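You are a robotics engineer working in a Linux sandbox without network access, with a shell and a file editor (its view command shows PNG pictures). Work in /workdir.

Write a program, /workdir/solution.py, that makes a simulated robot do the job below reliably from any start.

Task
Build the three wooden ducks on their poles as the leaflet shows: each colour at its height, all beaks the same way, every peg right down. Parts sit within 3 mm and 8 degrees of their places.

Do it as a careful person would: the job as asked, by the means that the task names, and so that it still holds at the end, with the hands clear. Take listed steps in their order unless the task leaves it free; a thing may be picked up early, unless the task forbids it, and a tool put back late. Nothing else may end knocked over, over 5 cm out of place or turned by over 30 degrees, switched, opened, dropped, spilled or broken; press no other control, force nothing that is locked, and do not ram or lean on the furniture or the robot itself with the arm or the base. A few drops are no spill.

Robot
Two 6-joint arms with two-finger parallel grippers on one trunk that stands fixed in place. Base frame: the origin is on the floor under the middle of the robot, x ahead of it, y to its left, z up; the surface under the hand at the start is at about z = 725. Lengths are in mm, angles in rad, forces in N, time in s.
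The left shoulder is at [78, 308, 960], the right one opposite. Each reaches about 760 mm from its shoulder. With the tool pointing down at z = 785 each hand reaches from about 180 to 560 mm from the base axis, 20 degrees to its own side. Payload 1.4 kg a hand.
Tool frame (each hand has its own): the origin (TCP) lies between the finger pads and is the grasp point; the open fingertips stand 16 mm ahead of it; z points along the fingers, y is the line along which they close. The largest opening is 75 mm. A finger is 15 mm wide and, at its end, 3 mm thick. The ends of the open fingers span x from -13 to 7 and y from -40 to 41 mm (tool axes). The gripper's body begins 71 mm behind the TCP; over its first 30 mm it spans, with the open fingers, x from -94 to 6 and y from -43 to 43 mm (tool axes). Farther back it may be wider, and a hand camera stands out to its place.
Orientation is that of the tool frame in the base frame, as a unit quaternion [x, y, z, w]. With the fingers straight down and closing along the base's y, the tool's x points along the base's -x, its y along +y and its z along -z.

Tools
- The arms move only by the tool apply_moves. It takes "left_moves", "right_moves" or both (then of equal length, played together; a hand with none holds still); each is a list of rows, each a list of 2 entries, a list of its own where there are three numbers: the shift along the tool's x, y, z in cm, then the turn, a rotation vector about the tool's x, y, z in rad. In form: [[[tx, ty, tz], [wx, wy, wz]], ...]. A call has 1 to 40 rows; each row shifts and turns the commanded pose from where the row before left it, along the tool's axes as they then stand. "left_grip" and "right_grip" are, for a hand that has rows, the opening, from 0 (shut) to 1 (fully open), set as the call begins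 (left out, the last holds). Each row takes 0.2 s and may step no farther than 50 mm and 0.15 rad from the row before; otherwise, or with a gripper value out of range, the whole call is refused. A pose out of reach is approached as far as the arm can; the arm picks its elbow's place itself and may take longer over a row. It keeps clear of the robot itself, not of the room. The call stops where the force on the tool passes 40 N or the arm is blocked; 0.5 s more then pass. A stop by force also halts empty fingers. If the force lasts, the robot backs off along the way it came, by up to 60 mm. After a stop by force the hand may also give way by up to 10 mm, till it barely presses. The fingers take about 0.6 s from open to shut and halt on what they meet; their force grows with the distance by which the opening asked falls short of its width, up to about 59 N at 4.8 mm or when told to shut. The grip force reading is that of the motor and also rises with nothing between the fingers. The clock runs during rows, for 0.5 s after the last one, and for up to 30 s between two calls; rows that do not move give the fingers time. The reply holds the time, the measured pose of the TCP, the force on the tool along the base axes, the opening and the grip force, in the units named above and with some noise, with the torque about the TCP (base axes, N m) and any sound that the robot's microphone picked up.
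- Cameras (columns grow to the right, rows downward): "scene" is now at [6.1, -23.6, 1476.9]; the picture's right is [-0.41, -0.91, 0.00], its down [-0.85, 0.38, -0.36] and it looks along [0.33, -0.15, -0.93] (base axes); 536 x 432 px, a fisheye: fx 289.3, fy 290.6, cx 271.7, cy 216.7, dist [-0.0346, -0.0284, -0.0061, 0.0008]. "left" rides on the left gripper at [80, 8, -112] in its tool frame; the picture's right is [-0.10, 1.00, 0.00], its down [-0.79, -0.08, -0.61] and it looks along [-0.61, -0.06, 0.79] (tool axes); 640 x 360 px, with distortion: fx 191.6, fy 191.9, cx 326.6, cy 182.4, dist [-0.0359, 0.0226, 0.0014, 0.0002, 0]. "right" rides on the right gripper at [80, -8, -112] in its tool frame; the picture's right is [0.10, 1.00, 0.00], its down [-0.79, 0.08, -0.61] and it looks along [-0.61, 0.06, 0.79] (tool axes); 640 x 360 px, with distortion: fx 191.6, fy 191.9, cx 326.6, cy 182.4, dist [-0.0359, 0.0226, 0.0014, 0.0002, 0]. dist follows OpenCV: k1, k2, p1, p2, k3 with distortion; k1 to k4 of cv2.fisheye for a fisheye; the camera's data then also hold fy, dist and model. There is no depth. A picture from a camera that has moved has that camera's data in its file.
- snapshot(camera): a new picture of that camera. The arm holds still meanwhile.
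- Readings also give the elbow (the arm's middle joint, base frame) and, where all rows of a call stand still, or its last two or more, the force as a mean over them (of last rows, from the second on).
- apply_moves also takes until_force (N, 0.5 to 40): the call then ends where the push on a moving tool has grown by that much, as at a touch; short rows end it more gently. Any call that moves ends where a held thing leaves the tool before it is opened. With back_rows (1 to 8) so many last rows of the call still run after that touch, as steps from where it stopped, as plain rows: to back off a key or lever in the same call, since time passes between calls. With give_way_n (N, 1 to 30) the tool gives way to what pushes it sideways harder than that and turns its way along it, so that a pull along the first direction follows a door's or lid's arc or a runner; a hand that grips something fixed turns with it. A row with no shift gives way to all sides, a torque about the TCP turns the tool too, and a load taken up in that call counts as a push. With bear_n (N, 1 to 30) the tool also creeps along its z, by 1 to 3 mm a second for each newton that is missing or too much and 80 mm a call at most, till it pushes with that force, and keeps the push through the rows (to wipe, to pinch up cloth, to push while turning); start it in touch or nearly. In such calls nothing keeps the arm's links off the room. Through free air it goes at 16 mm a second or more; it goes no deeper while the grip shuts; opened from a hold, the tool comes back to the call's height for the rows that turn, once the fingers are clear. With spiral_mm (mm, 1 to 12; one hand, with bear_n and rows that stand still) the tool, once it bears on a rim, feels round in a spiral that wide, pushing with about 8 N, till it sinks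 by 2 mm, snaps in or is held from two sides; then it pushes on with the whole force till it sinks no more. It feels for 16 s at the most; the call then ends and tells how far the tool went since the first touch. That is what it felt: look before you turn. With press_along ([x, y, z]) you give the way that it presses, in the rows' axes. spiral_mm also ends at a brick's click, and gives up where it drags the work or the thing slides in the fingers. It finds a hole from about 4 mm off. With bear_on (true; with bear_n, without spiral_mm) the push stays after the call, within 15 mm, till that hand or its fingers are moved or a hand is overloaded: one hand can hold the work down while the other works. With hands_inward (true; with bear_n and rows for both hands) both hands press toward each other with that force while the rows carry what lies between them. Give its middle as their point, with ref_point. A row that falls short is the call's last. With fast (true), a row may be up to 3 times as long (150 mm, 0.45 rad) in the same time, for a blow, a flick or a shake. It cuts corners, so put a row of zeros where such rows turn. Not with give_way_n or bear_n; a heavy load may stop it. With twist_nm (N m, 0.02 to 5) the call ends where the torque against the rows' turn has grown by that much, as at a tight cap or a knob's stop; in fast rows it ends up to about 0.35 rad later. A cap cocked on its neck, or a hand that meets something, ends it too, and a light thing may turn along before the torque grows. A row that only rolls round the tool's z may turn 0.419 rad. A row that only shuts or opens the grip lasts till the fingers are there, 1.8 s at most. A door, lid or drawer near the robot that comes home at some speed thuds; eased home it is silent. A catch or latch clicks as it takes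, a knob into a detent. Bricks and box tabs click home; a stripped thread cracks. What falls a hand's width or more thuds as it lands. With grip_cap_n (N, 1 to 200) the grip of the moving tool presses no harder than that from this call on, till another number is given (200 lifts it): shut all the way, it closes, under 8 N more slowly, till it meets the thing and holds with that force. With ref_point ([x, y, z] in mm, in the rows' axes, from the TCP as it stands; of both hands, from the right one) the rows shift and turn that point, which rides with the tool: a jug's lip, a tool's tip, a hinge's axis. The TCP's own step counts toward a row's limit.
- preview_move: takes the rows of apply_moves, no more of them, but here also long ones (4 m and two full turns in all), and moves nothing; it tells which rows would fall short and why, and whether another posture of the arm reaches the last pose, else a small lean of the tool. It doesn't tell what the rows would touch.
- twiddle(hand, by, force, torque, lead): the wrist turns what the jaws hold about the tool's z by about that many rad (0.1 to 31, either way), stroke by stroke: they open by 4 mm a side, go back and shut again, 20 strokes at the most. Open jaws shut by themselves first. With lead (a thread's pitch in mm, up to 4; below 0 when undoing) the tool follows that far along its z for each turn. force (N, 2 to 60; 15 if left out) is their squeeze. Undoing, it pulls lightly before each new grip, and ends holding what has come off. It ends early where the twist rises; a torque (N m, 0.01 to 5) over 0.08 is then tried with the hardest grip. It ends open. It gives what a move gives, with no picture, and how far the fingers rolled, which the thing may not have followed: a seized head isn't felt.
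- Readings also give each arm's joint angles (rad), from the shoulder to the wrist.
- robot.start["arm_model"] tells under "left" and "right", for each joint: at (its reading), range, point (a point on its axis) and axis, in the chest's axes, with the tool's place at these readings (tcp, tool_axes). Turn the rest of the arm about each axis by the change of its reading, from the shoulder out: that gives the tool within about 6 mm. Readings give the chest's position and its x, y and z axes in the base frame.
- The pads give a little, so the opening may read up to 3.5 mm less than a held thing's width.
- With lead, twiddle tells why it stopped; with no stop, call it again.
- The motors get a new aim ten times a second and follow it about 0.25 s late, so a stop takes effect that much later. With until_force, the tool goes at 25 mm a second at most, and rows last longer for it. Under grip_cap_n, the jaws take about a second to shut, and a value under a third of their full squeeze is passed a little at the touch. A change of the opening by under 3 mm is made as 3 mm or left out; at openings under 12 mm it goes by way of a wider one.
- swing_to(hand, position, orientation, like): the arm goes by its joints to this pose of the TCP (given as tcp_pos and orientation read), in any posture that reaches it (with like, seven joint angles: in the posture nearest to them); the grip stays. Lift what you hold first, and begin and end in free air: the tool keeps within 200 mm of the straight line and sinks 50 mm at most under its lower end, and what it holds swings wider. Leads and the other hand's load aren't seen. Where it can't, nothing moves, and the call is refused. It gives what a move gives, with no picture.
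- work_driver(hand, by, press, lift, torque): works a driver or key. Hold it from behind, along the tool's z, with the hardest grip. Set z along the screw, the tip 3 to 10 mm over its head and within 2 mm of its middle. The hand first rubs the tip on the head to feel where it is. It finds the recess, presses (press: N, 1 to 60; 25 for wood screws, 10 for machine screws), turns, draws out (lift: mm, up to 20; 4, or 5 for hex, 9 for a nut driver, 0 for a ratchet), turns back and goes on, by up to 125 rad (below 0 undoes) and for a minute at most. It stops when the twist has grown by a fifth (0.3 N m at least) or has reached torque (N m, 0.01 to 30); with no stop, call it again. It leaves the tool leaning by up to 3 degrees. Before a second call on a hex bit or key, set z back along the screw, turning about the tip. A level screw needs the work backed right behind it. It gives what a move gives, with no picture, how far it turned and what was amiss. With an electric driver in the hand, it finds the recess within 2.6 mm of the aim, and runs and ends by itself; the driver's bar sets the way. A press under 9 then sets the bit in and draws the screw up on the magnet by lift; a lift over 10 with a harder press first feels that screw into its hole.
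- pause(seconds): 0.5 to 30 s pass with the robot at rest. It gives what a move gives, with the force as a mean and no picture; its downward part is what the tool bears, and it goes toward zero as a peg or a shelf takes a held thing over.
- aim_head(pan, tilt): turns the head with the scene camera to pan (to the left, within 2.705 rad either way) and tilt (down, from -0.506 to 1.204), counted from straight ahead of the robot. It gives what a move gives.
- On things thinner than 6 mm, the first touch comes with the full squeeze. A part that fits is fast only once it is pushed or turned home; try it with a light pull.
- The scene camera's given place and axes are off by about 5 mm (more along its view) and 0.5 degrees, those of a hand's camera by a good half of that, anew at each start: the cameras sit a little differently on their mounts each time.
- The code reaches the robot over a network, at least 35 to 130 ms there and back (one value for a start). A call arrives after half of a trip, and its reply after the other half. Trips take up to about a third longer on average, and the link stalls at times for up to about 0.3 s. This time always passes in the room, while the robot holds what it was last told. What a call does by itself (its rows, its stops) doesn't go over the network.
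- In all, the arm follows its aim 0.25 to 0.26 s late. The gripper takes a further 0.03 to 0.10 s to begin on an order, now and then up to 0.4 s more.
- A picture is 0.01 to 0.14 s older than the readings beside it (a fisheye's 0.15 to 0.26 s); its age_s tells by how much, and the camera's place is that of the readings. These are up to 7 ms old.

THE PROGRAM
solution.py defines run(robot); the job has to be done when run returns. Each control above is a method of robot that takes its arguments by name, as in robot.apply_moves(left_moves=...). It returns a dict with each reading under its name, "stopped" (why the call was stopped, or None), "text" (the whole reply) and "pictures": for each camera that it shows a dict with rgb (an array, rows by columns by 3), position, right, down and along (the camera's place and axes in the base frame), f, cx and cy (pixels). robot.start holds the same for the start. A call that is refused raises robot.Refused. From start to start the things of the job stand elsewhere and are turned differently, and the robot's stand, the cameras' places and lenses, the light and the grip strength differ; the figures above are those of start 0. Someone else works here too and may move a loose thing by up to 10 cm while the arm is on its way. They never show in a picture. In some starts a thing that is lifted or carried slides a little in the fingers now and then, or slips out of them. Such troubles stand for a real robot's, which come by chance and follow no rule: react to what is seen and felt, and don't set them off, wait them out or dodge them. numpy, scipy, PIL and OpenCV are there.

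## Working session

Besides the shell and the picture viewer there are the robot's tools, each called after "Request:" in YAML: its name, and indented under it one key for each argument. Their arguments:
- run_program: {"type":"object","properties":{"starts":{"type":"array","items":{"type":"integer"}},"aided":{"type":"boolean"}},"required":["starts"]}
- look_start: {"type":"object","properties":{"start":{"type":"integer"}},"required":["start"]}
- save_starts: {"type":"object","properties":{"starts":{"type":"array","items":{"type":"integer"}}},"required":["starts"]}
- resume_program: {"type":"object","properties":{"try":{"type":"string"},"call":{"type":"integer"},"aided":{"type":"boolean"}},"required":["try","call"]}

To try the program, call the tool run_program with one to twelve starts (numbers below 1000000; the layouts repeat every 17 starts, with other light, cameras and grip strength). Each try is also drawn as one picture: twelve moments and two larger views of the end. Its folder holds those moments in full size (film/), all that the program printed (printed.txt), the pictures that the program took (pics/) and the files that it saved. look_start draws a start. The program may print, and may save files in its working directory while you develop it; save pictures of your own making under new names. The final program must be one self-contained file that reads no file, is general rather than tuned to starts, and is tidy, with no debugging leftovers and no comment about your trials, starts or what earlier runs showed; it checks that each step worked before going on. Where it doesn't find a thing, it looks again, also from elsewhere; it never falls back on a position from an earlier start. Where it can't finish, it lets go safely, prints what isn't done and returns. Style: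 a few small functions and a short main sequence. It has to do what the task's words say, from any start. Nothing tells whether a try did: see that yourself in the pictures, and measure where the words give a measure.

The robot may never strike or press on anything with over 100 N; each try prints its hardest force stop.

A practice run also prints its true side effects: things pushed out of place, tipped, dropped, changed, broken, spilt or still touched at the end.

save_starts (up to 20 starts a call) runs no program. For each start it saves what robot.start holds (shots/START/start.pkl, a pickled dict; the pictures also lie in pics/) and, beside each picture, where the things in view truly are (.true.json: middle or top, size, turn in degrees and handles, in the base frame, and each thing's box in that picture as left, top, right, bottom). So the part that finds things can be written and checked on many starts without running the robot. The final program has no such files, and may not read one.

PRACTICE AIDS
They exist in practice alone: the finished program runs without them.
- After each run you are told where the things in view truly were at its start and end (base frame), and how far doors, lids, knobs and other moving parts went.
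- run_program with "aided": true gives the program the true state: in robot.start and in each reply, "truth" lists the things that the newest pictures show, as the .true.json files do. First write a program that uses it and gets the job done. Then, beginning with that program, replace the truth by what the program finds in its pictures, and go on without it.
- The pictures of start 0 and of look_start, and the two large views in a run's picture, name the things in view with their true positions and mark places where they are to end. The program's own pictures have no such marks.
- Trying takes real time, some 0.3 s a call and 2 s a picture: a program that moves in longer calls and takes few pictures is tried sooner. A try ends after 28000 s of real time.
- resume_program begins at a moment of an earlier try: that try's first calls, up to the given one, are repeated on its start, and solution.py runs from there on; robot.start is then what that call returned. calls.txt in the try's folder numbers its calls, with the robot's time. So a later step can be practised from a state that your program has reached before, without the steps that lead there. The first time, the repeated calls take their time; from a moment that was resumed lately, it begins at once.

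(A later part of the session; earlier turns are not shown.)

```bash
cd /workdir && cat src/g_plan.py src/h_find.py
```

```text
# ---------------------------------------------------------------- how parts are gripped and passed on

def degrees(*limits):
    return np.radians(np.arange(*limits))


def grips(centre, closing, down, angles, depth, width, cost=0.0):
    """Tool poses in a part's frame, either way round, whose fingertips reach depth beyond a centre."""
    rows = []
    for angle, way in itertools.product(angles, (1, -1)):
        along = turn(closing, angle)[:3, :3] @ down
        pose = shift(centre + (depth - FINGERTIP) * along)
        pose[:3, :3] = np.c_[np.cross(way * closing, along), way * closing, along]
        rows.append((pose, width, cost))
    return rows


class Kind:
    """A sort of part, with its frame in its lower joint.

    peg: how deep that joint is; socket: where the next part sits on it; rests: how it may be laid down;
    skews: how far it may be rolled as it is gripped or laid down; twins: the turns that change nothing."""

    def __init__(self, shape, peg, socket, grip_rows, rests, skews=(0.0,), twins=(np.eye(4),)):
        self.shape, self.peg, self.socket, self.rests = shape, peg, shift(socket), np.array(rests)
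        self.skews, self.twins, self.round = np.array(skews), np.array(twins), len(twins) > 1
        self.grips, self.widths, self.costs = (np.array(column) for column in zip(*grip_rows))
        yaws = turn(Z, degrees(0, 180 if self.round else 360, 7.5))
        self.lies = [yaws[:12:4], yaws @ ON_LEFT] if self.round else [yaws @ rest for rest in (UPRIGHT, ON_LEFT, ON_RIGHT)]

    def skewed(self, poses):
        """The poses, each rolled about the part's long axis by each of the skews."""
        return poses[:, None] @ shift(self.shape.centre) @ turn(X, self.skews) @ shift(-self.shape.centre)

    def lowered(self, poses, level):
        """The poses, moved up or down till the part's lowest corner is at a level."""
        return shift((level - apply(poses, self.shape.corners)[..., 2].min(-1))[..., None] * Z) @ poses


def rod_kind(diameter, length, peg, heights):
    """A rod is best gripped low, from the side, and so that its top stays clear of the palm."""
    top = length - 2 * peg
    flips, rows = (np.eye(4), shift(0, 0, top) @ turn(X, np.pi)), []
    for height, lean, depth in itertools.product(heights, np.radians((-50, -35, 15, 25, 35, 45, 55, 65, 75)), (7, 1.5)):
        grip = shift(0, 0, height) @ leaning(0, lean) @ shift(0, 0, depth - FINGERTIP)
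        if PALM.distance(apply(inverse(grip), (top + peg) * Z)) > 12:
            cost = min(abs(lean - 0.8), 1) + (7 - depth) / 20 + (height - heights[0]) / 40
            rows += [(flip @ yaw @ grip, diameter, cost) for flip in flips for yaw in turn(Z, degrees(0, 360, 15))]
    twins = [flip @ quarter for flip in flips for quarter in turn(Z, degrees(0, 360, 90))]
    return Kind(rod_shape(diameter, length, peg), peg, top * Z, rows, ON_LEFT @ turn(Z, degrees(0, 360, 15)), twins=twins)


def clears_pole(grip, width, _):
    """Whether the fingers that hold a body keep off the pole's shoulder under it."""
    return all(FINGERS[s].distance(apply(inverse(grip @ shift(0, s * width / 2, 0)), -3 * Z)) > 13 for s in FINGERS)


UPRIGHT, ON_LEFT, ON_RIGHT = turn(X, (0, -np.pi / 2, np.pi / 2))
BODY_GRIPS = ([row for x, z, cost in ((0, 12, 0), (0, 15, 0.1), (0, 18.5, 0.4), (-16, 12, 0.3), (18, 12, 0.3))
               for row in grips(np.array([x, 0, z]), Y, -Z, degrees(-50, 51, 10), 6, 21.8, cost)]
              + [row for x, way in itertools.product((21, 25), (Y, -Y))
                 for row in grips(np.array([x, 0, 11.65]), Z, way, degrees(-40, 41, 10), 2, 23.3, x / 20 - 1) if clears_pole(*row)])
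HEAD_GRIPS = (grips(np.array([0, 0, 10.5]), Y, -Z, degrees(-50, 51, 10), 5, 17.8)
              + grips(np.array([0, 0, 15]), Y, -Z, degrees(-50, 51, 10), 3.5, 17.8, 0.5)
              + grips(np.array([8.1, 0, 9]), X, -Z, degrees(-130, 131, 10), 4, 44.2, 0.2))
KINDS = {"body": Kind(BODY, POLE_PEG, NECK_HOLE, BODY_GRIPS, [UPRIGHT, ON_LEFT, ON_RIGHT], degrees(-30, 31, 15)),
         "head": Kind(HEAD, NECK_PEG, 0 * Z, HEAD_GRIPS, [UPRIGHT], degrees(-30, 31, 15)),
         "neck": rod_kind(14, 56, NECK_PEG, [21]),
         "short pole": rod_kind(16, 94, POLE_PEG, [54]),
         "middle pole": rod_kind(16, 124, POLE_PEG, [56, 84]),
         "long pole": rod_kind(16, 154, POLE_PEG, [68, 90, 114])}
PICK_MARGIN, SKEW_MARGIN, RELEASE_MARGIN = 18.0, 30.0, 12.0
APPROACH, LIFT = 50.0, 38.0
CAMERA_SIGHT = np.array([-0.55, 0, 0.835])


def backed_off(tools, distance):
    """Tool poses drawn back from a grip and upward, along the fingers' planes."""
    closing = tools[..., :3, 1]
    return shift(distance * unit(Z - closing * closing[..., 2:] - tools[..., :3, 2])) @ tools


def tool_costs(arm, tools, openings, obstacles):
    """How awkward it is to have the tool at poses, to back off and to rise from them; inf where it can't."""
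    table = np.c_[tools.reshape(-1, 16), np.broadcast_to(openings, tools.shape[:-2]).reshape(-1)]
    _, first, back = np.unique(table.round(3) @ np.sqrt(np.arange(2, 19)), return_index=True, return_inverse=True)
    shape, tools, openings = tools.shape[:-2], table[first, :16].reshape(-1, 4, 4), table[first, 16]
    costs = np.full(len(tools), np.inf)
    for opening in np.unique(openings):
        index = np.flatnonzero(openings == opening)
        balls = np.vstack([hand_balls(arm.side, opening), hand_balls(arm.side, max(opening - PICK_MARGIN, 0))[:12]])
        index = index[(tools[index, 2, None, :3] @ balls[:, :3].T)[:, 0].min(1) + tools[index, 2, 3] > TABLE_Z]
        worst = np.zeros(len(index))
        for move in (lambda t: t, lambda t: backed_off(t, APPROACH), lambda t: shift(0, 0, LIFT) @ t):
            if len(index):
                joints, room = arm.joints_for(move(tools[index]))
                index, worst, joints, room = (a[room > 0.04] for a in (index, worst, joints, room))
            if len(index):
                ground, gap = obstacles.gaps(*robot_balls(arm, joints, balls))
                worst = np.maximum(worst, 1.5 * ramp(room, 0.3, 0.04) ** 2 + 2 * ramp(gap, 22, 3) ** 2 + ramp(ground, 2, 0))
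                index, worst = (a[(gap > 3) & (ground > 0)] for a in (index, worst))
        costs[index] = worst
    return costs[back].reshape(shape)


def roomiest_opening(arm, tools, width, least, obstacles):
    """The opening that leaves the fingers as much room to a part of a width as to the things round it."""
    openings, joints = np.linspace(least, min(width + 50, 75), 6), arm.joints_for(tools)[0]
    gaps = np.array([obstacles.gaps(*robot_balls(arm, joints, hand_balls(arm.side, opening))) for opening in openings])
    ground, gap = np.minimum.accumulate(gaps.min(-1)).T
    return openings[(np.minimum(gap, (openings - width) / 2) - 100 * (ground < min(ground[0], 3) - 0.5)).argmax()]


class Plan:
    """The ways by which a part of a kind can reach its seat: straight, or laid down and gripped anew on the way.

    stops are poses to which a held part may be taken, and values what is left to do from each."""

    def __init__(self, arms, kind, seat, obstacles):
        self.arms, self.kind, self.obstacles = arms, kind, obstacles
        self.stops = shift(0, 0, kind.peg / 2) @ seat @ kind.twins
        self.values, self.rests = np.zeros(len(kind.twins)), [None] * len(kind.twins)
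        self.held = {arm: self.stop_costs(arm, kind.grips, kind.widths).min(0) + kind.costs for arm in arms}

    def stop_costs(self, arm, grip_poses, widths, first=0):
        """What is left to do, for each stop from the first on and each grip, if the held part is taken there."""
        tools, seats = self.stops[first:, None] @ grip_poses, max(len(self.kind.twins) - first, 0)
        costs, sight = tool_costs(arm, tools, widths + 6, self.obstacles), tools[:seats, :, :3, :3] @ CAMERA_SIGHT
        costs[:seats] += 0.7 * sight[..., 1] ** 2 + sight[..., 2] ** 2
        return costs + self.values[first:, None]

    def pick_costs(self, arm, poses, obstacles, skews):
        """What is left to do, for each pose of a lying part, skew and grip."""
        kind, useful = self.kind, np.isfinite(self.held[arm])
        tools = kind.skewed(poses)[:, skews, None] @ kind.grips[useful]
        skew = abs(kind.skews[skews, None])
        costs = np.full(tools.shape[:2] + useful.shape, np.inf)
        costs[..., useful] = (tool_costs(arm, tools, kind.widths[useful] + PICK_MARGIN + SKEW_MARGIN * skew, obstacles)
                              + self.held[arm][useful] + 3 * skew + 2 * abs(tools[..., 2, 1]))
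        return costs

    def best_pick(self, pose, obstacles):
        """The cost, arm, skew and grip of the best way to take up a part."""
        costs = np.array([self.pick_costs(arm, pose[None], obstacles, slice(None))[0] for arm in self.arms])
        arm, skew, grip = np.unravel_index(costs.argmin(), costs.shape)
        return costs.min(), self.arms[arm], skew, grip

    def extend(self, rests):
        """Adds the best of these resting poses as stops on the way."""
        kind, first = self.kind, len(self.stops)
        values = 1.5 + np.min([self.pick_costs(arm, rests, self.obstacles, kind.skews == 0).min((1, 2))
                               for arm in self.arms], 0)
        best = [k for k in np.argsort(values)[:7000 // len(kind.grips)] if np.isfinite(values[k])]
        if best:
            self.stops = np.vstack([self.stops, *kind.lowered(kind.skewed(rests[best]), FELT_Z + 2)])
            self.values = np.r_[self.values, (values[best, None] + abs(kind.skews)).reshape(-1)]
            self.rests += [rests[k] for k in best for _ in kind.skews]
            for arm in self.arms:
                self.held[arm] = np.minimum(self.held[arm], self.stop_costs(arm, kind.grips, kind.widths, first).min(0) + kind.costs)


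def free_rests(kind, board, obstacles, rng):
    """Random resting poses on the front of the felt, with room round them."""
    count = 70000 // len(kind.grips)
    places = shift(rng.uniform((-130, -380, 0), (0, 380, 0), (count, 3))) @ turn(Z, rng.uniform(-np.pi, np.pi, count))
    poses = board @ places @ kind.rests[rng.integers(len(kind.rests), size=count)] @ shift(-kind.shape.centre)
    poses = kind.lowered(poses, FELT_Z)
    balls = shape_balls(kind.shape, np.eye(4))
    middles = apply(poses, balls[:, :3])
    inside = (abs(apply(inverse(board), middles)[..., :2]) < (125, 385)).all((1, 2))
    return poses[inside & (obstacles.gaps(middles, balls[:, 3])[1] > 18)]


def lookouts(arm, point, eye, obstacles, screens, rng, count=4000):
    """Postures, best first, from which an arm's camera sees a point from the side, across the sight of another eye."""
    bearing, pitch, distance = rng.uniform((-2.4, 0.1, 160), (2.4, 0.6, 330), (count, 3)).T
    sight = np.c_[np.cos(bearing) * np.cos(pitch), np.sin(bearing) * np.cos(pitch), -np.sin(pitch)]
    tools = leaning(bearing + rng.uniform(-0.8, 0.8, count), rng.uniform(1.05, 1.4, count) - pitch)
    tools = shift(point - sight * distance[:, None] - tools[:, :3, :3] @ arm.camera.pose[:3, 3]) @ tools
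    right, down, ahead = apply(inverse(tools @ arm.camera.pose), point[None])[:, 0].T
    joints, room = arm.joints_for(tools)
    costs = 2 * (sight @ unit(point - eye)) ** 2 + distance / 150 + (right / ahead) ** 2 / 2 + pitch / 2
    usable = (room > 0.1) & (tools[:, 0, 3] > 200) & (abs(down / ahead + 0.35) < 0.25)
    lines = point - sight[usable, None] * np.linspace(30, distance[usable], 25, axis=1)[..., None]
    whole, outer = (screens.gaps(part, 0)[1] for part in (lines, lines[:, 3:]))
    joints, costs = joints[usable][whole > 5], (costs[usable] + 1.5 * ramp(outer, 25, 5))[whole > 5]
    return (joints[k] for k in np.argsort(costs)[:700] if is_free(arm, joints[k], obstacles))


def is_free(arm, joints, obstacles):
    return min(obstacles.gaps(*robot_balls(arm, joints, hand_balls(arm.side, 75)))) > 25


def clarity(cameras, points):
    """How well hand cameras at these poses would show points from above, past their own fingers (0 to 1)."""
    right, down, ahead = np.moveaxis(apply(inverse(cameras), points), -1, 0)
    sight = points - cameras[..., None, :3, 3]
    distance = np.linalg.norm(sight, axis=-1)
    free = (abs(right) < 1.45 * ahead) & (down > -0.8 * ahead) & (down < np.where(abs(right) > ahead, 0.6, -0.25) * ahead)
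    return free * ramp(distance + ahead, 900, 400) * ramp(-sight[..., 2] / distance, 0.3, 0.7)


def overlooks(arm, points, needs, eyes, obstacles, rng, count=5000):
    """Postures, best first, from which an arm's camera shows the points that need it most, away from earlier eyes."""
    x, y, z, yaw, lean = rng.uniform((220, -100, 830, -1.8, -0.5), (620, 560, 1020, 1.8, 0.7), (count, 5)).T
    tools = shift(np.c_[x, arm.side * y, z]) @ leaning(yaw, lean)
    joints, room = arm.joints_for(tools)
    joints, cameras = joints[room > 0.1], tools[room > 0.1] @ arm.camera.pose
    gains = clarity(cameras, points) @ needs * ramp(cdist(cameras[:, :3, 3], [0 * X] + eyes).min(1), 0, 120)
    return (joints[k] for k in np.argsort(-gains) if is_free(arm, joints[k], obstacles))


def find_route(arm, goal, balls, obstacles, rng):
    """Postures from the arm's own to a goal, with straight legs between them that keep clear of everything."""
    ends = np.array([arm.joints, goal])
    end_balls, radii = robot_balls(arm, ends, balls)
    end_gaps = np.minimum(*obstacles.gaps(end_balls, radii))

    @functools.lru_cache(None)
    def clear(a, b):
        leg = np.linspace(nodes[a], nodes[b], 2 + int(abs(nodes[a] - nodes[b]).max() / 0.03))
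        middles = robot_balls(arm, leg, balls)[0]
        away = np.linalg.norm(middles[:, None] - end_balls, axis=-1).max(-1)
        return (np.minimum(*obstacles.gaps(middles, radii)) > np.minimum(25, (end_gaps - 2 + 0.15 * np.maximum(away - 20, 0)).min(1))).all()

    nodes, near = list(ends), ([0], [1])
    for spread in (0, 0.1, 0.25, 0.1, 0.25, 0.5):
        for end, numbers in zip(ends, near):
            pose = tool_pose(arm.side, end)
            inward = unit(unit((shoulder(arm.side) - pose[:3, 3]) * (1, 1, 0)) - 2 * pose[:3, 2] * (1, 1, 0))
            for up, back in ((40, 0), (90, 0), (150, 0), (220, 0), (20, 70), (80, 70), (160, 70), (80, 150), (200, 150), (120, -50)):
                joints, room = solve_joints(arm.side, shift(up * Z + back * inward) @ pose)
                joints = joints + rng.normal(0, spread, 6)
                if room > -0.3 and tool_pose(arm.side, joints)[0, 3] > 180:
                    numbers.append(len(nodes))
                    nodes.append(np.clip(joints, JOINT_LOW + 0.05, JOINT_HIGH - 0.05))
        routes = sorted(([0, a, b, 1] for a in near[0] for b in near[1]),
                        key=lambda r: np.linalg.norm(np.diff([nodes[k] for k in r], axis=0), axis=1).sum())
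        for _, a, b, _ in routes:
            if clear(0, a) and clear(b, 1) and clear(a, b):
                return [nodes[k] for k in dict.fromkeys((0, a, b, 1))][1:]
    raise NoWay(f"the {arm.name} arm finds no clear way")

# ---------------------------------------------------------------- finding things in pictures

def find_block(view, level, shape, within=None):
    """The pose of the felt, as the green block in a picture, or of a block that covers the felt's green."""
    grid = np.stack(np.broadcast_arrays(np.arange(150, 900, 4.0), np.arange(-750, 750, 4.0)[:, None], level), -1)
    pixels = view.project(grid)
    green = view.sample(view.green, pixels)
    mask = (ramp(green - np.percentile(green, 90), -0.05, -0.015) - 0.5) * view.shows(pixels)
    if within is not None:
        mask = -mask * (abs(apply(inverse(within), grid)[..., :2]) < FELT.high[:2] - 10).all(-1)
    half = 4.0 * np.arange(-(shape.radius // 4) - 1, shape.radius // 4 + 2)
    window, best = np.stack(np.broadcast_arrays(half, half[:, None], 0), -1), (-np.inf, None)
    for yaw in degrees(-45, 46, 3):
        inside = (shape.high[:2] - abs(apply(turn(Z, -yaw), window)[..., :2])).min(-1)
        kernel = ramp(inside, -6, 10)
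        match = cv2.filter2D(mask, -1, kernel / kernel.sum(), borderType=cv2.BORDER_CONSTANT)
        if match.max() > best[0]:
            best = match.max(), shift(*grid.reshape(-1, 3)[match.argmax(), :2], FELT_Z) @ turn(Z, yaw)
    return best[1] if best[0] > -0.05 else None


TINTS = (("felt", 0, 0), ("white", 0.2, 0.09), ("wood", 0.2, -0.17), ("wood", 0.35, -0.15), ("wood", 0.48, -0.3),
         ("orange or shaded wood", 0.64, -0.58), ("yellow", 0.4, -0.72), ("red", 0.95, 0), ("blue", -0.12, 0.5))
CELL = box(np.arange(-8.75, 10, 2.5), np.arange(-8.75, 10, 2.5), [0])


def tint_maps(view, felt, tints):
    """Where a picture has each of these tints, judged by red and blue over green as against the felt's."""
    pixels = view.project(box(range(-130, 131, 10), range(-390, 391, 10), [0]), felt)
    colours = view.sample(view.image, pixels[view.shows(pixels) & (view.sample(view.green, pixels) > 0)])
    logs = np.log(view.image + 3) - np.log((np.median(colours, 0) if len(colours) else (92, 107, 86)) + np.array(3))
    nearest = cdist((logs[..., ::2] - logs[..., 1:2]).reshape(-1, 2), [row[1:] for row in TINTS]).argmin(1)
    return [np.array([tint in row[0] for row in TINTS], np.float32)[nearest].reshape(logs.shape[:2]) for tint in tints]


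def sweep(view, shape, poses, shifts, count=32):
    """How well a picture shows a shape's outline at each of the poses, moved by each of the small shifts."""
    eyes = apply(inverse(poses), view.pose[None, :3, 3])[:, 0]
    front1, front2 = (eyes @ n.T > (shape.point * n).sum(1) for n in (shape.n1, shape.n2))
    lengths = np.sqrt(abs((shape.along ** 2).sum(1) - (unit(eyes - shape.centre) @ shape.along.T) ** 2))
    lengthwise = abs(unit(shape.along)[:, (shape.high - shape.low).argmax()]) > 0.9
    shares = np.cumsum(lengths * (front1 != front2) * np.where(lengthwise, 0.5, 1), 1)
    index = np.array([np.searchsorted(row, (np.arange(count) + 0.5) / count * row[-1]) for row in shares])
    points = apply(poses, shape.point[index])
    pixels = view.project(points)
    tangent = view.project(apply(poses, shape.point[index] + shape.along[index])) - pixels
    way = np.round(np.arctan2(tangent[..., 1], tangent[..., 0]) * 8 / np.pi).astype(np.int32) % 8
    slopes = np.stack([pixels] + [view.project(points + axis) - pixels for axis in (X, Y, Z)], -1).clip(-1e4, 1e4).astype(np.float32)
    moved = slopes.reshape(-1, 4) @ np.c_[np.ones(len(shifts)), shifts].T.astype(np.float32) + 0.5
    columns, rows = np.moveaxis(moved.astype(np.int32).reshape(len(poses), count, 2, -1), 2, 0)
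    _, height, width = view.edge_maps.shape
    return view.edge_maps.take((way[..., None] * height + rows.clip(0, height - 1)) * width + columns.clip(0, width - 1)).mean(1)


def patches(plane, xs, ys):
    """Frames of small patches that cover a rectangle in a plane."""
    return plane @ shift(box(np.arange(*xs, 20), np.arange(*ys, 20), [0]))


def slopes_round(shape, pose, angles):
    """Patches that slope down from the edges of a block's top."""
    places = []
    for side, angle in itertools.product(range(4), angles):
        out, along = shape.high[:2] if side % 2 == 0 else shape.high[1::-1]
        edge = pose @ turn(Z, side * np.pi / 2) @ shift(out, 0, shape.high[2])
        places.append(patches(edge @ turn(Y, angle), (-10, 31), (-along, along + 10)))
    return np.vstack(places)


def resting_places(felt, blocks, falls):
    """Patches on which a part may lie: the felt, the table and the board's edge; near a fall also the blocks."""
    table = patches(shift(0, 0, TABLE_Z - FELT_Z), (-230, 190), (-490, 491))
    places = [patches(felt, (-140, 141), (-400, 401)), felt @ table[(abs(table[:, :2, 3]) > BOARD.high[:2] - 10).any(1)],
              slopes_round(BOARD, felt, (0.2, 0.4))]
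    for block in blocks:
        x, y, z = block.shape.high
        more = np.vstack([patches(block.where() @ shift(z * Z), (8 - x, x), (8 - y, y)),
                          slopes_round(block.shape, block.where(), (0.25, 0.45, 0.65, 0.9))])
        places.append(more[(cdist(more[:, :2, 3], falls[:, :2]) < 110).any(1)])
    return np.vstack(places)


def best_nearby(views, shape, pose, pivot, angles):
    """The pose that the pictures show best among those turned about a pivot's z and shifted across it."""
    steps = np.arange(-12, 12.1, 1.5)
    poses, shifts = pivot @ turn(Z, angles) @ inverse(pivot) @ pose, box(steps, steps, [0]) @ pivot[:3, :3].T
    scores = sum(sweep(view, shape, poses, shifts, 64) for view in views)
    scores -= 0.03 * abs(angles[:, None]) + 0.002 * np.linalg.norm(shifts, axis=1)
    best = np.unravel_index(scores.argmax(), scores.shape)
    return shift(shifts[best[1]]) @ poses[best[0]]


def peg_fit(view, shape, pose, blockers):
    """How well a picture shows the edges of a rod's square pegs."""
    outline = Outline(view, shape, pose, blockers, pegs_only=True)
    if len(outline.index) < 3:
        return 0
    outline.match(pose, np.zeros((6, 6)))
    return outline.length @ (outline.found * np.exp(-2 * outline.offset ** 2)) / (outline.length.sum() + 10)


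def distance_from(things, points):
    return np.min([t.shape.distance(apply(inverse(t.where()), points)) for t in things], 0)


class Finder:
    """Seeks a part in pictures that were taken from known places, past the things that are known."""

    def __init__(self, views, felt, things, part):
        self.views, self.things, self.kind = views, things + [Thing("board", BOARD, felt)], part.kind
        self.tints = {view: tint_maps(view, felt, part.tints) for view in views}
        self.core, self.tip = ((piece + piece.mean(0)) / 2 for piece in (part.shape.pieces[0], part.shape.pieces[-1]))

    def sights(self, points):
        """For each point, up to five views that show it well, with their weights."""
        blockers = [(t.shape, t.where(), 3) for t in self.things]
        weights = np.array([view.clear(points, blockers + view.hands) * view.shows(view.project(points), 15)
                            * ramp(np.linalg.norm(points - view.pose[:3, 3], axis=1), 520, 200) for view in self.views])
        return [{self.views[k]: column[k] for k in np.argsort(-column)[:5] if column[k] > 0} for column in weights.T]

    def tinted(self, sights, points, which=0):
        """The share of the views in which points have the part's main tint, or that of its tip."""
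        return np.average([v.sample(self.tints[v][which], v.project(points)) for v in sights], 0, list(sights.values()))

    def best_on(self, poses, shifts, sights):
        """The score of the best of these poses with one of these shifts, and that pose."""
        scores, weight = 0, 0.3
        for (view, share), least in zip(sights.items(), (0.05, 0.14, 0.17, 0.17, 0.17)):
            scores, weight = scores + share * sweep(view, self.kind.shape, poses, shifts), weight + share
            if scores.max() / weight < least:
                return 0, None
        scores *= ramp(self.tinted(sights, apply(poses, self.tip.mean(0)[None]) + shifts, 1), -0.5, 0.5) / weight
        best = np.unravel_index(scores.argmax(), scores.shape)
        return scores.max(), shift(shifts[best[1]]) @ poses[best[0]]

    def guesses(self, places):
        """Rough poses, best first, in which the part may lie on these patches; no more than three at a spot."""
        kind, found, middles = self.kind, [], []
        for lying in kind.lies:
            poses = kind.lowered(lying @ shift(-kind.shape.centre), 0)
            spots = apply(places, apply(poses[0], kind.shape.centre)[None])[:, 0]
            for place, spot, sights, taken in zip(places, spots, self.sights(spots), distance_from(self.things, spots) < -8):
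                shifts = CELL @ place[:3, :3].T
                if len(sights) > 1 and not taken and (tinted := self.tinted(sights, spot + shifts) > 0.5).any():
                    found.append(self.best_on(place @ poses, shifts[tinted], sights))
        for score, pose in sorted(found, key=lambda row: -row[0]):
            if score and sum(np.linalg.norm(apply(pose, kind.shape.centre) - m) < 25 for m in middles) < 3:
                middles.append(apply(pose, kind.shape.centre))
                yield pose

    def refine(self, pose):
        """Fits a rough pose to the pictures; gives how well they then show the part, and the pose."""
        shape, belief = self.kind.shape, Belief()
        sights, thing = self.sights(apply(pose, shape.centre[None]))[0], Thing("guess", shape, pose)
        if len(sights) < 2:
            return 0, pose
        belief.reset(thing, [1.5, 1.5, 1.5, 0.07, 0.07, 0.07], shift(shape.centre))
        views = [copy.copy(view) for view in sights]
        for view in views:
            view.camera = Thing("camera", None, view.pose)
            belief.reset(view.camera, [0.3, 0.3, 0.3, 0.002, 0.002, 0.002])
        edges = np.nan_to_num(agreement(belief.absorb(views, [thing], self.things)[thing]))
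        core, tip = (self.tinted(sights, apply(thing.pose, p), k).mean() for k, p in enumerate((self.core, self.tip)))
        return edges * ramp(core, 0.3, 0.7) * ramp(tip, -0.3, 0.3), thing.pose

    def fits_in(self, pose, things):
        """Whether the part has room at a pose."""
        points = np.vstack([self.core, self.tip, np.linspace(self.core.min(0), self.core.max(0), 9)])
        solid = (abs(points[:, :2]).max(1) > PEG_WIDTH / 2 + 1) | (points[:, 2] > self.kind.peg + 1)
        return distance_from(self.things + things, apply(pose, points[solid])).min() > 0.5
```

```bash
cd /workdir && cat src/i_bench.py
```

```text
# ---------------------------------------------------------------- the robot at its bench

DUCKS = (("red", "short pole", STAND_HOLES[2]), ("blue", "middle pole", STAND_HOLES[0]), ("yellow", "long pole", STAND_HOLES[1]))
GROUND = box(np.arange(-195, 126, 30), np.arange(-450, 451, 30), [10])
IN_GRIP = shift(0, 0, FINGERTIP - 6)
ROLLS = np.radians((np.arange(0, 90, 3) + 45) % 90 - 45)
ARM_MARGIN = 8.0
SEEN, MISSED, DOUBTED = 0.55, 0.25, 2


def note(*words):
    pass


class Part(Thing):
    """A part of the kit; it has a seat once it is set. While it is lost it has no pose, but a ghost in its last place."""

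    def __init__(self, sort, tint):
        super().__init__(f"{tint} body" if sort == "body" else sort, KINDS[sort].shape)
        self.kind, self.tints = KINDS[sort], (tint, "orange" if sort == "head" else tint)
        self.seat, self.ghost, self.rolls = None, None, 0

    def depth_bias(self, camera):
        return 0.04 if self.parent and self.parent is camera.parent else 0.008


class Bench:
    """The robot's two arms and all that it knows about the things before it."""

    def __init__(self, robot):
        self.robot, self.belief, self.rng = robot, Belief(), np.random.default_rng(0)
        self.arms = [Arm(robot, self.belief, "left", 1), Arm(robot, self.belief, "right", -1)]
        self.felt, self.stand, self.views = Thing("felt", FELT), Thing("stand", STAND), []
        self.racks = [Thing("rack", RACK, shift(place), self.felt) for place in RACKS_ON_BOARD]
        self.bounds = [Thing("trunk and sides", ROOM, np.eye(4)), Thing("leaflet", BEHIND, np.eye(4), self.felt)]
        self.clutter = Thing("clutter", CLUTTER, np.eye(4), self.felt)
        self.parts = ([Part(pole, "wood") for _, pole, _ in DUCKS[::-1]] + [Part("body", tint) for tint, _, _ in DUCKS]
                      + [Part("head", "white") for _ in DUCKS] + [Part("neck", "wood") for _ in DUCKS])

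    def things(self):
        """What stands on the board or near it, as far as its place is known."""
        return [self.stand] + self.racks + [part for part in self.parts if part.pose is not None]

    def lost(self):
        return [part for part in self.parts if part.pose is None]

    def ghosts(self):
        return [part.ghost for part in self.lost() if part.ghost]

    def falls(self):
        """Where the lost parts were last known to be."""
        return np.array([ghost.middle() for ghost in self.ghosts()]).reshape(-1, 3)

    def on(self, parent):
        """The parts that an arm holds, or that are set on a thing."""
        return [part for part in self.parts if part.parent is parent]

    def obstacles(self, *without, balls=None, wary=False, under=None):
        """What a hand has to keep clear of; it may come near the top of a rod under the part that it sets."""
        things = [t for t in self.things() if t not in without and t.parent not in self.arms]
        if under in self.parts and under.kind.round:
            things[things.index(under)] = Thing("rod", under.shape, shift(-28 * Z) @ under.where())
        return Obstacles(self.felt.where(), things + self.bounds + self.ghosts() + [self.clutter] * wary, balls)

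    def hands(self):
        return [thing for arm in self.arms for thing in arm.fingers + [arm.palm]]

    def other(self, arm):
        return self.arms[arm is self.arms[0]]

    def carried(self, arm, opening=0):
        """Balls, in the tool's frame, that cover a hand and what it holds."""
        return np.vstack([hand_balls(arm.side, max(arm.width, opening))] + [shape_balls(p.shape, p.pose) for p in self.on(arm)])

    def travel(self, arm, joints, opening=None):
        """Takes an arm to a posture by a clear way, and the other arm out of the way first."""
        self.park(self.other(arm))
        self.follow_route(arm, joints, opening)

    def park(self, arm):
        """Takes an arm out of the way, after the other one if that bars its way."""
        if abs(arm.joints - arm.parking).max() > 0.2:
            try:
                self.follow_route(arm, arm.parking)
            except NoWay:
                for mover in (self.other(arm), arm):
                    self.follow_route(mover, mover.parking)

    def follow_route(self, arm, joints, opening=None):
        other = self.other(arm)
        middles, radii = robot_balls(other, other.joints, self.carried(other))
        obstacles = self.obstacles(balls=(middles, radii + ARM_MARGIN), wary=len(self.lost()) > 8)
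        route = find_route(arm, joints, self.carried(arm, opening or 0), obstacles, self.rng)
        arm.play([q for q in route for _ in range(2)], opening)
        arm.sag, arm.sway = np.zeros(6), None
        self.allow_slip(arm)

    def reach(self, arm, pose, opening=None):
        self.travel(arm, arm.joints_for(pose)[0], opening)

    def allow_slip(self, arm, share=1.0):
        for part in self.on(arm):
            self.belief.loosen(part, share * np.array([0.4, 0.05, 0.4, 0.002, 0.02, 0.002]), inverse(part.pose) @ IN_GRIP)

    def fit(self, extra, coarse=False):
        """Fits what is known to the newest pictures; tells how well, and how much of each thing, they then show."""
        fixed, solids = [self.felt, self.stand] + self.racks, self.things() + self.hands()
        links = [self.belief.seen_from(view.camera, self.felt)[1][3:] for view in self.views]
        if coarse or max(np.diag(link @ self.belief.cov @ link.T).max() for link in links) > 0.006 ** 2:
            self.belief.absorb(self.views, fixed, solids, by_felt=True)
        outlines = self.belief.absorb(self.views, [self.felt] + self.things() + list(extra), solids)
        return ({thing: agreement(seen) for thing, seen in outlines.items()},
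                {thing: sum(outline.shown()[1].sum() for outline in seen) for thing, seen in outlines.items()})

    def second_guess(self, thing, before):
        """Goes back to an earlier state and allows for a greater error in a thing that fits badly."""
        if thing is self.felt:
            self.belief.restore(before)
            for view in self.views:
                self.belief.loosen(view.camera.parent, np.r_[[0.008] * 6, [0] * 6, [3] * 3, [0.004] * 3])
        elif thing is self.stand or thing.seat is not None:
            self.belief.restore(before)
            self.belief.loosen(thing, [4, 4, 0, 0, 0, 0.03] if thing is self.stand else [0.5, 0.5, 3, 0.06, 0.06, 0.05])
        else:
            held = thing.parent in self.arms
            pivot = thing.parent.where() @ IN_GRIP @ turn(X, np.pi / 2) if held else shift(thing.middle())
            rolling = thing.kind.round and abs(pivot[:3, 2] @ thing.where()[:3, 2]) > 0.9
            pose = best_nearby(self.views, thing.shape, thing.where(), pivot, np.zeros(1) if rolling else degrees(-50, 51, 2))
            moved = thing.pose @ inverse(thing.where()) @ pose
            self.belief.restore(before)
            thing.pose = moved
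            self.belief.loosen(thing, [1, 1, 0.5, 0.02, 0.02, 0.03], inverse(pose) @ pivot)

    def unroll(self, part, views):
        """Turns a rod about its axis till its square pegs fit these pictures and the last ones."""
        blockers = [(t.shape, t.where(), t.blur) for t in self.things() if t is not part]
        part.rolls = 0.75 * part.rolls + np.sum([[peg_fit(view, part.shape, pose, view.hands + blockers) for view in views]
                                                 for pose in part.where() @ turn(Z, ROLLS)], 1)
        best = part.rolls.argmax()
        if abs(ROLLS[best]) > 0.1 and part.rolls[best] > 1.1 * part.rolls[0] + 0.05:
            note("      roll", part.name, "%.0f" % np.degrees(ROLLS[best]), "%.2f -> %.2f" % (part.rolls[0], part.rolls[best]))
            self.belief.spin(part, turn(Z, ROLLS[best]))
            self.belief.loosen(part, [0.2, 0.2, 0, 0, 0, 0.04])
            part.rolls = np.roll(part.rolls, -best)

    def look(self, arms, *watched, extra=()):
        """Takes a picture with each of these arms, learns from them and tells how well they show each thing."""
        self.views = [arm.photograph() for arm in arms]
        self.belief.loosen(self.stand, [0.1, 0.1, 0, 0, 0, 0.0007])
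        before = self.belief.copy()
        scores, amounts = self.fit(extra)
        for thing in (self.felt, self.stand, *watched):
            if scores[thing] < 0.68:
                kept = self.belief.copy()
                self.second_guess(thing, before)
                start, (again, more) = self.belief.copy(), self.fit(extra, thing in (self.felt, self.stand))
                note("      again", thing.name, "%.2f -> %.2f" % (scores[thing], again[thing]), "%d -> %d" % (amounts[thing], more[thing]))
                if (again[thing] > max(scores[thing] + 0.1, 0.4) and more[thing] > 1.15 * amounts[thing]
                        and np.nansum([again[t] - scores[t] for t in scores]) > 0):
                    before, scores, amounts = start, again, more
                else:
                    self.belief.restore(kept)
        for view in self.views:
            view.pose, view.hands = view.camera.where(), [(t.shape, t.where(), t.blur) for t in self.hands()]
        for part in self.parts:
            if part in watched and part.kind.round and part.seat is None and scores[part] > 0.4:
                self.unroll(part, self.views)
        for thing in self.things():
            near = min(np.linalg.norm(thing.middle() - view.pose[:3, 3]) for view in self.views) < 350
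            thing.misses = 0 if scores[thing] > SEEN else thing.misses + (near and scores[thing] < MISSED)
        return scores

    def survey(self, points, *watched):
        """Looks down on points of the room, from a new side each time; gives the pictures."""
        views, seen, count = [], np.zeros(len(points)), 2 + len(points) // 30
        left = round(count * np.mean(points[:, 1] > 0))
        for arm in self.arms[:1] * left + self.arms[1:] * (count - left):
            needs = np.exp(-seen) * (1 + 3 * ramp(arm.side * points[:, 1], -50, 50))
            postures = overlooks(arm, points, needs, [v.pose[:3, 3] for v in views], self.obstacles(wary=True), self.rng)
            for joints in itertools.islice(postures, 4):
                with contextlib.suppress(NoWay):
                    self.travel(arm, joints, None if self.on(arm) else 75)
                    self.look([arm], *watched, extra=[] if self.on(arm) else arm.fingers)
                    views += self.views
                    blockers = [(t.shape, t.where(), 0) for t in self.things() if t not in watched]
                    seen += clarity(views[-1].pose, points) * views[-1].clear(points, blockers)
                    break
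        return views

    def find_stand(self):
        """Finds the stand with the head's camera, and the felt too if it is not known yet."""
        for pan, tilt in ((0, 1.1), (0.25, 1.0), (-0.25, 1.0), (0, 0.85)):
            self.robot.aim_head(pan=pan, tilt=tilt)
            self.robot.pause(seconds=0.5)
            view, belief = View(self.robot.snapshot(camera="scene")["pictures"]["scene"]), Belief()
            view.camera, felt = Thing("camera", None, view.pose), Thing("felt", FELT, find_block(view, FELT_Z, FELT))
            stand = Thing("stand", STAND, None if felt.pose is None else find_block(view, FELT_Z + 15, STAND, felt.pose))
            if stand.pose is not None:
                belief.reset(felt, [8, 8, 0, 0, 0, 0.03])
                belief.reset(stand, [8, 8, 0, 0, 0, 0.05])
                belief.absorb([view], [felt, stand], [stand], by_felt=True)
                if self.felt.pose is None:
                    self.felt.pose = felt.pose
                    self.belief.reset(self.felt, [1, 1, 0, 0, 0, 0.003])
                self.stand.pose, self.stand.misses = self.felt.pose @ inverse(felt.pose) @ stand.pose, 0
                self.belief.reset(self.stand, [4, 4, 0, 0, 0, 0.02])
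                return
        raise Mishap("the board with the stand was not found")

    def seek(self, views, least):
        """Seeks the lost parts in pictures; gives the spots where one may lie that shows less clearly than least."""
        places, found, spots = resting_places(self.felt.where(), [self.stand] + self.racks, self.falls()), [], []
        for name, alike in itertools.groupby(self.lost(), lambda part: part.name):
            alike = list(alike)
            finder = Finder(views, self.felt.where(), self.things(), alike[0])
            holes = [rack.where() @ shift(0, y, RACK_HEIGHT) for rack in self.racks for y in RACK_HOLES if "pole" in name]
            holes += [base.where() @ seat for wanted, base, seat in self.open_seats() if wanted == name and self.ghosts()]
            fits = [finder.refine(pose) for pose in holes]
            if sum(score > 0.72 for score, _ in fits) < len(alike):
                fits += [finder.refine(pose) for pose in itertools.islice(finder.guesses(places), 9 * len(alike) + 3)]
            found += [(score, pose, alike, finder) for score, pose in fits if score > 0.3]
        for score, pose, alike, finder in sorted(found, key=lambda row: -row[0]):
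            if alike and finder.fits_in(pose, self.things()):
                if score > least:
                    part = alike.pop()
                    part.pose, part.misses, part.rolls = pose, DOUBTED * (score < SEEN), 0
                    self.belief.reset(part, [1, 1, 0.7, 0.02, 0.02, 0.04], shift(part.shape.centre))
                    if part.kind.round:
                        self.unroll(part, finder.sights(part.middle()[None])[0])
                    note("  found", part.name, "%.2f" % score, part.middle(), "%.2f" % part.pose[2, 2])
                else:
                    spots.append(apply(pose, alike[0].shape.centre))
        return np.array(spots[:3 * len(self.lost())]).reshape(-1, 3)

    def lose(self, part):
        """Forgets where a part is, and all that is set on it."""
        for above in self.on(part):
            self.lose(above)
        note("  LOST", part.name)
        drop = (FELT_Z - part.middle()[2]) * (part.parent in self.arms)
        part.ghost = Thing("ghost", part.shape, shift(0, 0, drop) @ part.where())
        part.pose = part.parent = part.seat = None

    def check(self, things):
        """Looks at things again, and gives up those that are not where they should be."""
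        for thing in things:
            thing.misses = DOUBTED
        for thing in things:
            for _ in range(2):
                if thing.misses >= DOUBTED and thing.pose is not None:
                    self.survey(thing.middle()[None], thing)
                if thing is self.stand and thing.misses >= DOUBTED:
                    for arm in self.arms:
                        self.park(arm)
                    self.find_stand()
                    self.survey(thing.middle()[None])
                    break
                if thing.misses > DOUBTED + 1:
                    break
            if thing.misses >= DOUBTED and thing.pose is not None and thing is not self.stand:
                self.lose(thing)

    def find_parts(self):
        """Makes sure of the things in doubt and seeks the lost parts: near where they were, then all over the bench."""
        ground, views, points = apply(self.felt.where(), GROUND), [], None
        for least in (0.58, 0.45, 0.58, 0.45, 0.42):
            self.check([t for t in self.things() if t.misses >= DOUBTED and t not in self.racks and t.parent not in self.arms])
            if self.lost():
                if points is None:
                    points = np.vstack([ground[(cdist(ground[:, :2], self.falls()[:, :2]) < 130).any(1)], self.falls()])
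                views += self.survey(points if len(points) else ground)
                spots = self.seek(views, least)
                points = spots if least > 0.5 else ground

    def open_seats(self):
        """The seats that are free, in the leaflet's order: the name of the part, its base and the seat on that."""
        seats = []
        for tint, pole, y in DUCKS:
            base, seat = self.stand, shift(0, y, STAND_HEIGHT) @ turn(Z, np.pi / 2)
            for level, name in enumerate((pole, f"{tint} body", "neck", "head")):
                if not (above := [part for part in self.on(base) if part.name == name]):
                    seats.append((level, name, base, seat))
                    break
                base, seat = above[0], above[0].kind.socket
        return [row[1:] for row in sorted(seats, key=lambda row: row[0])]
```

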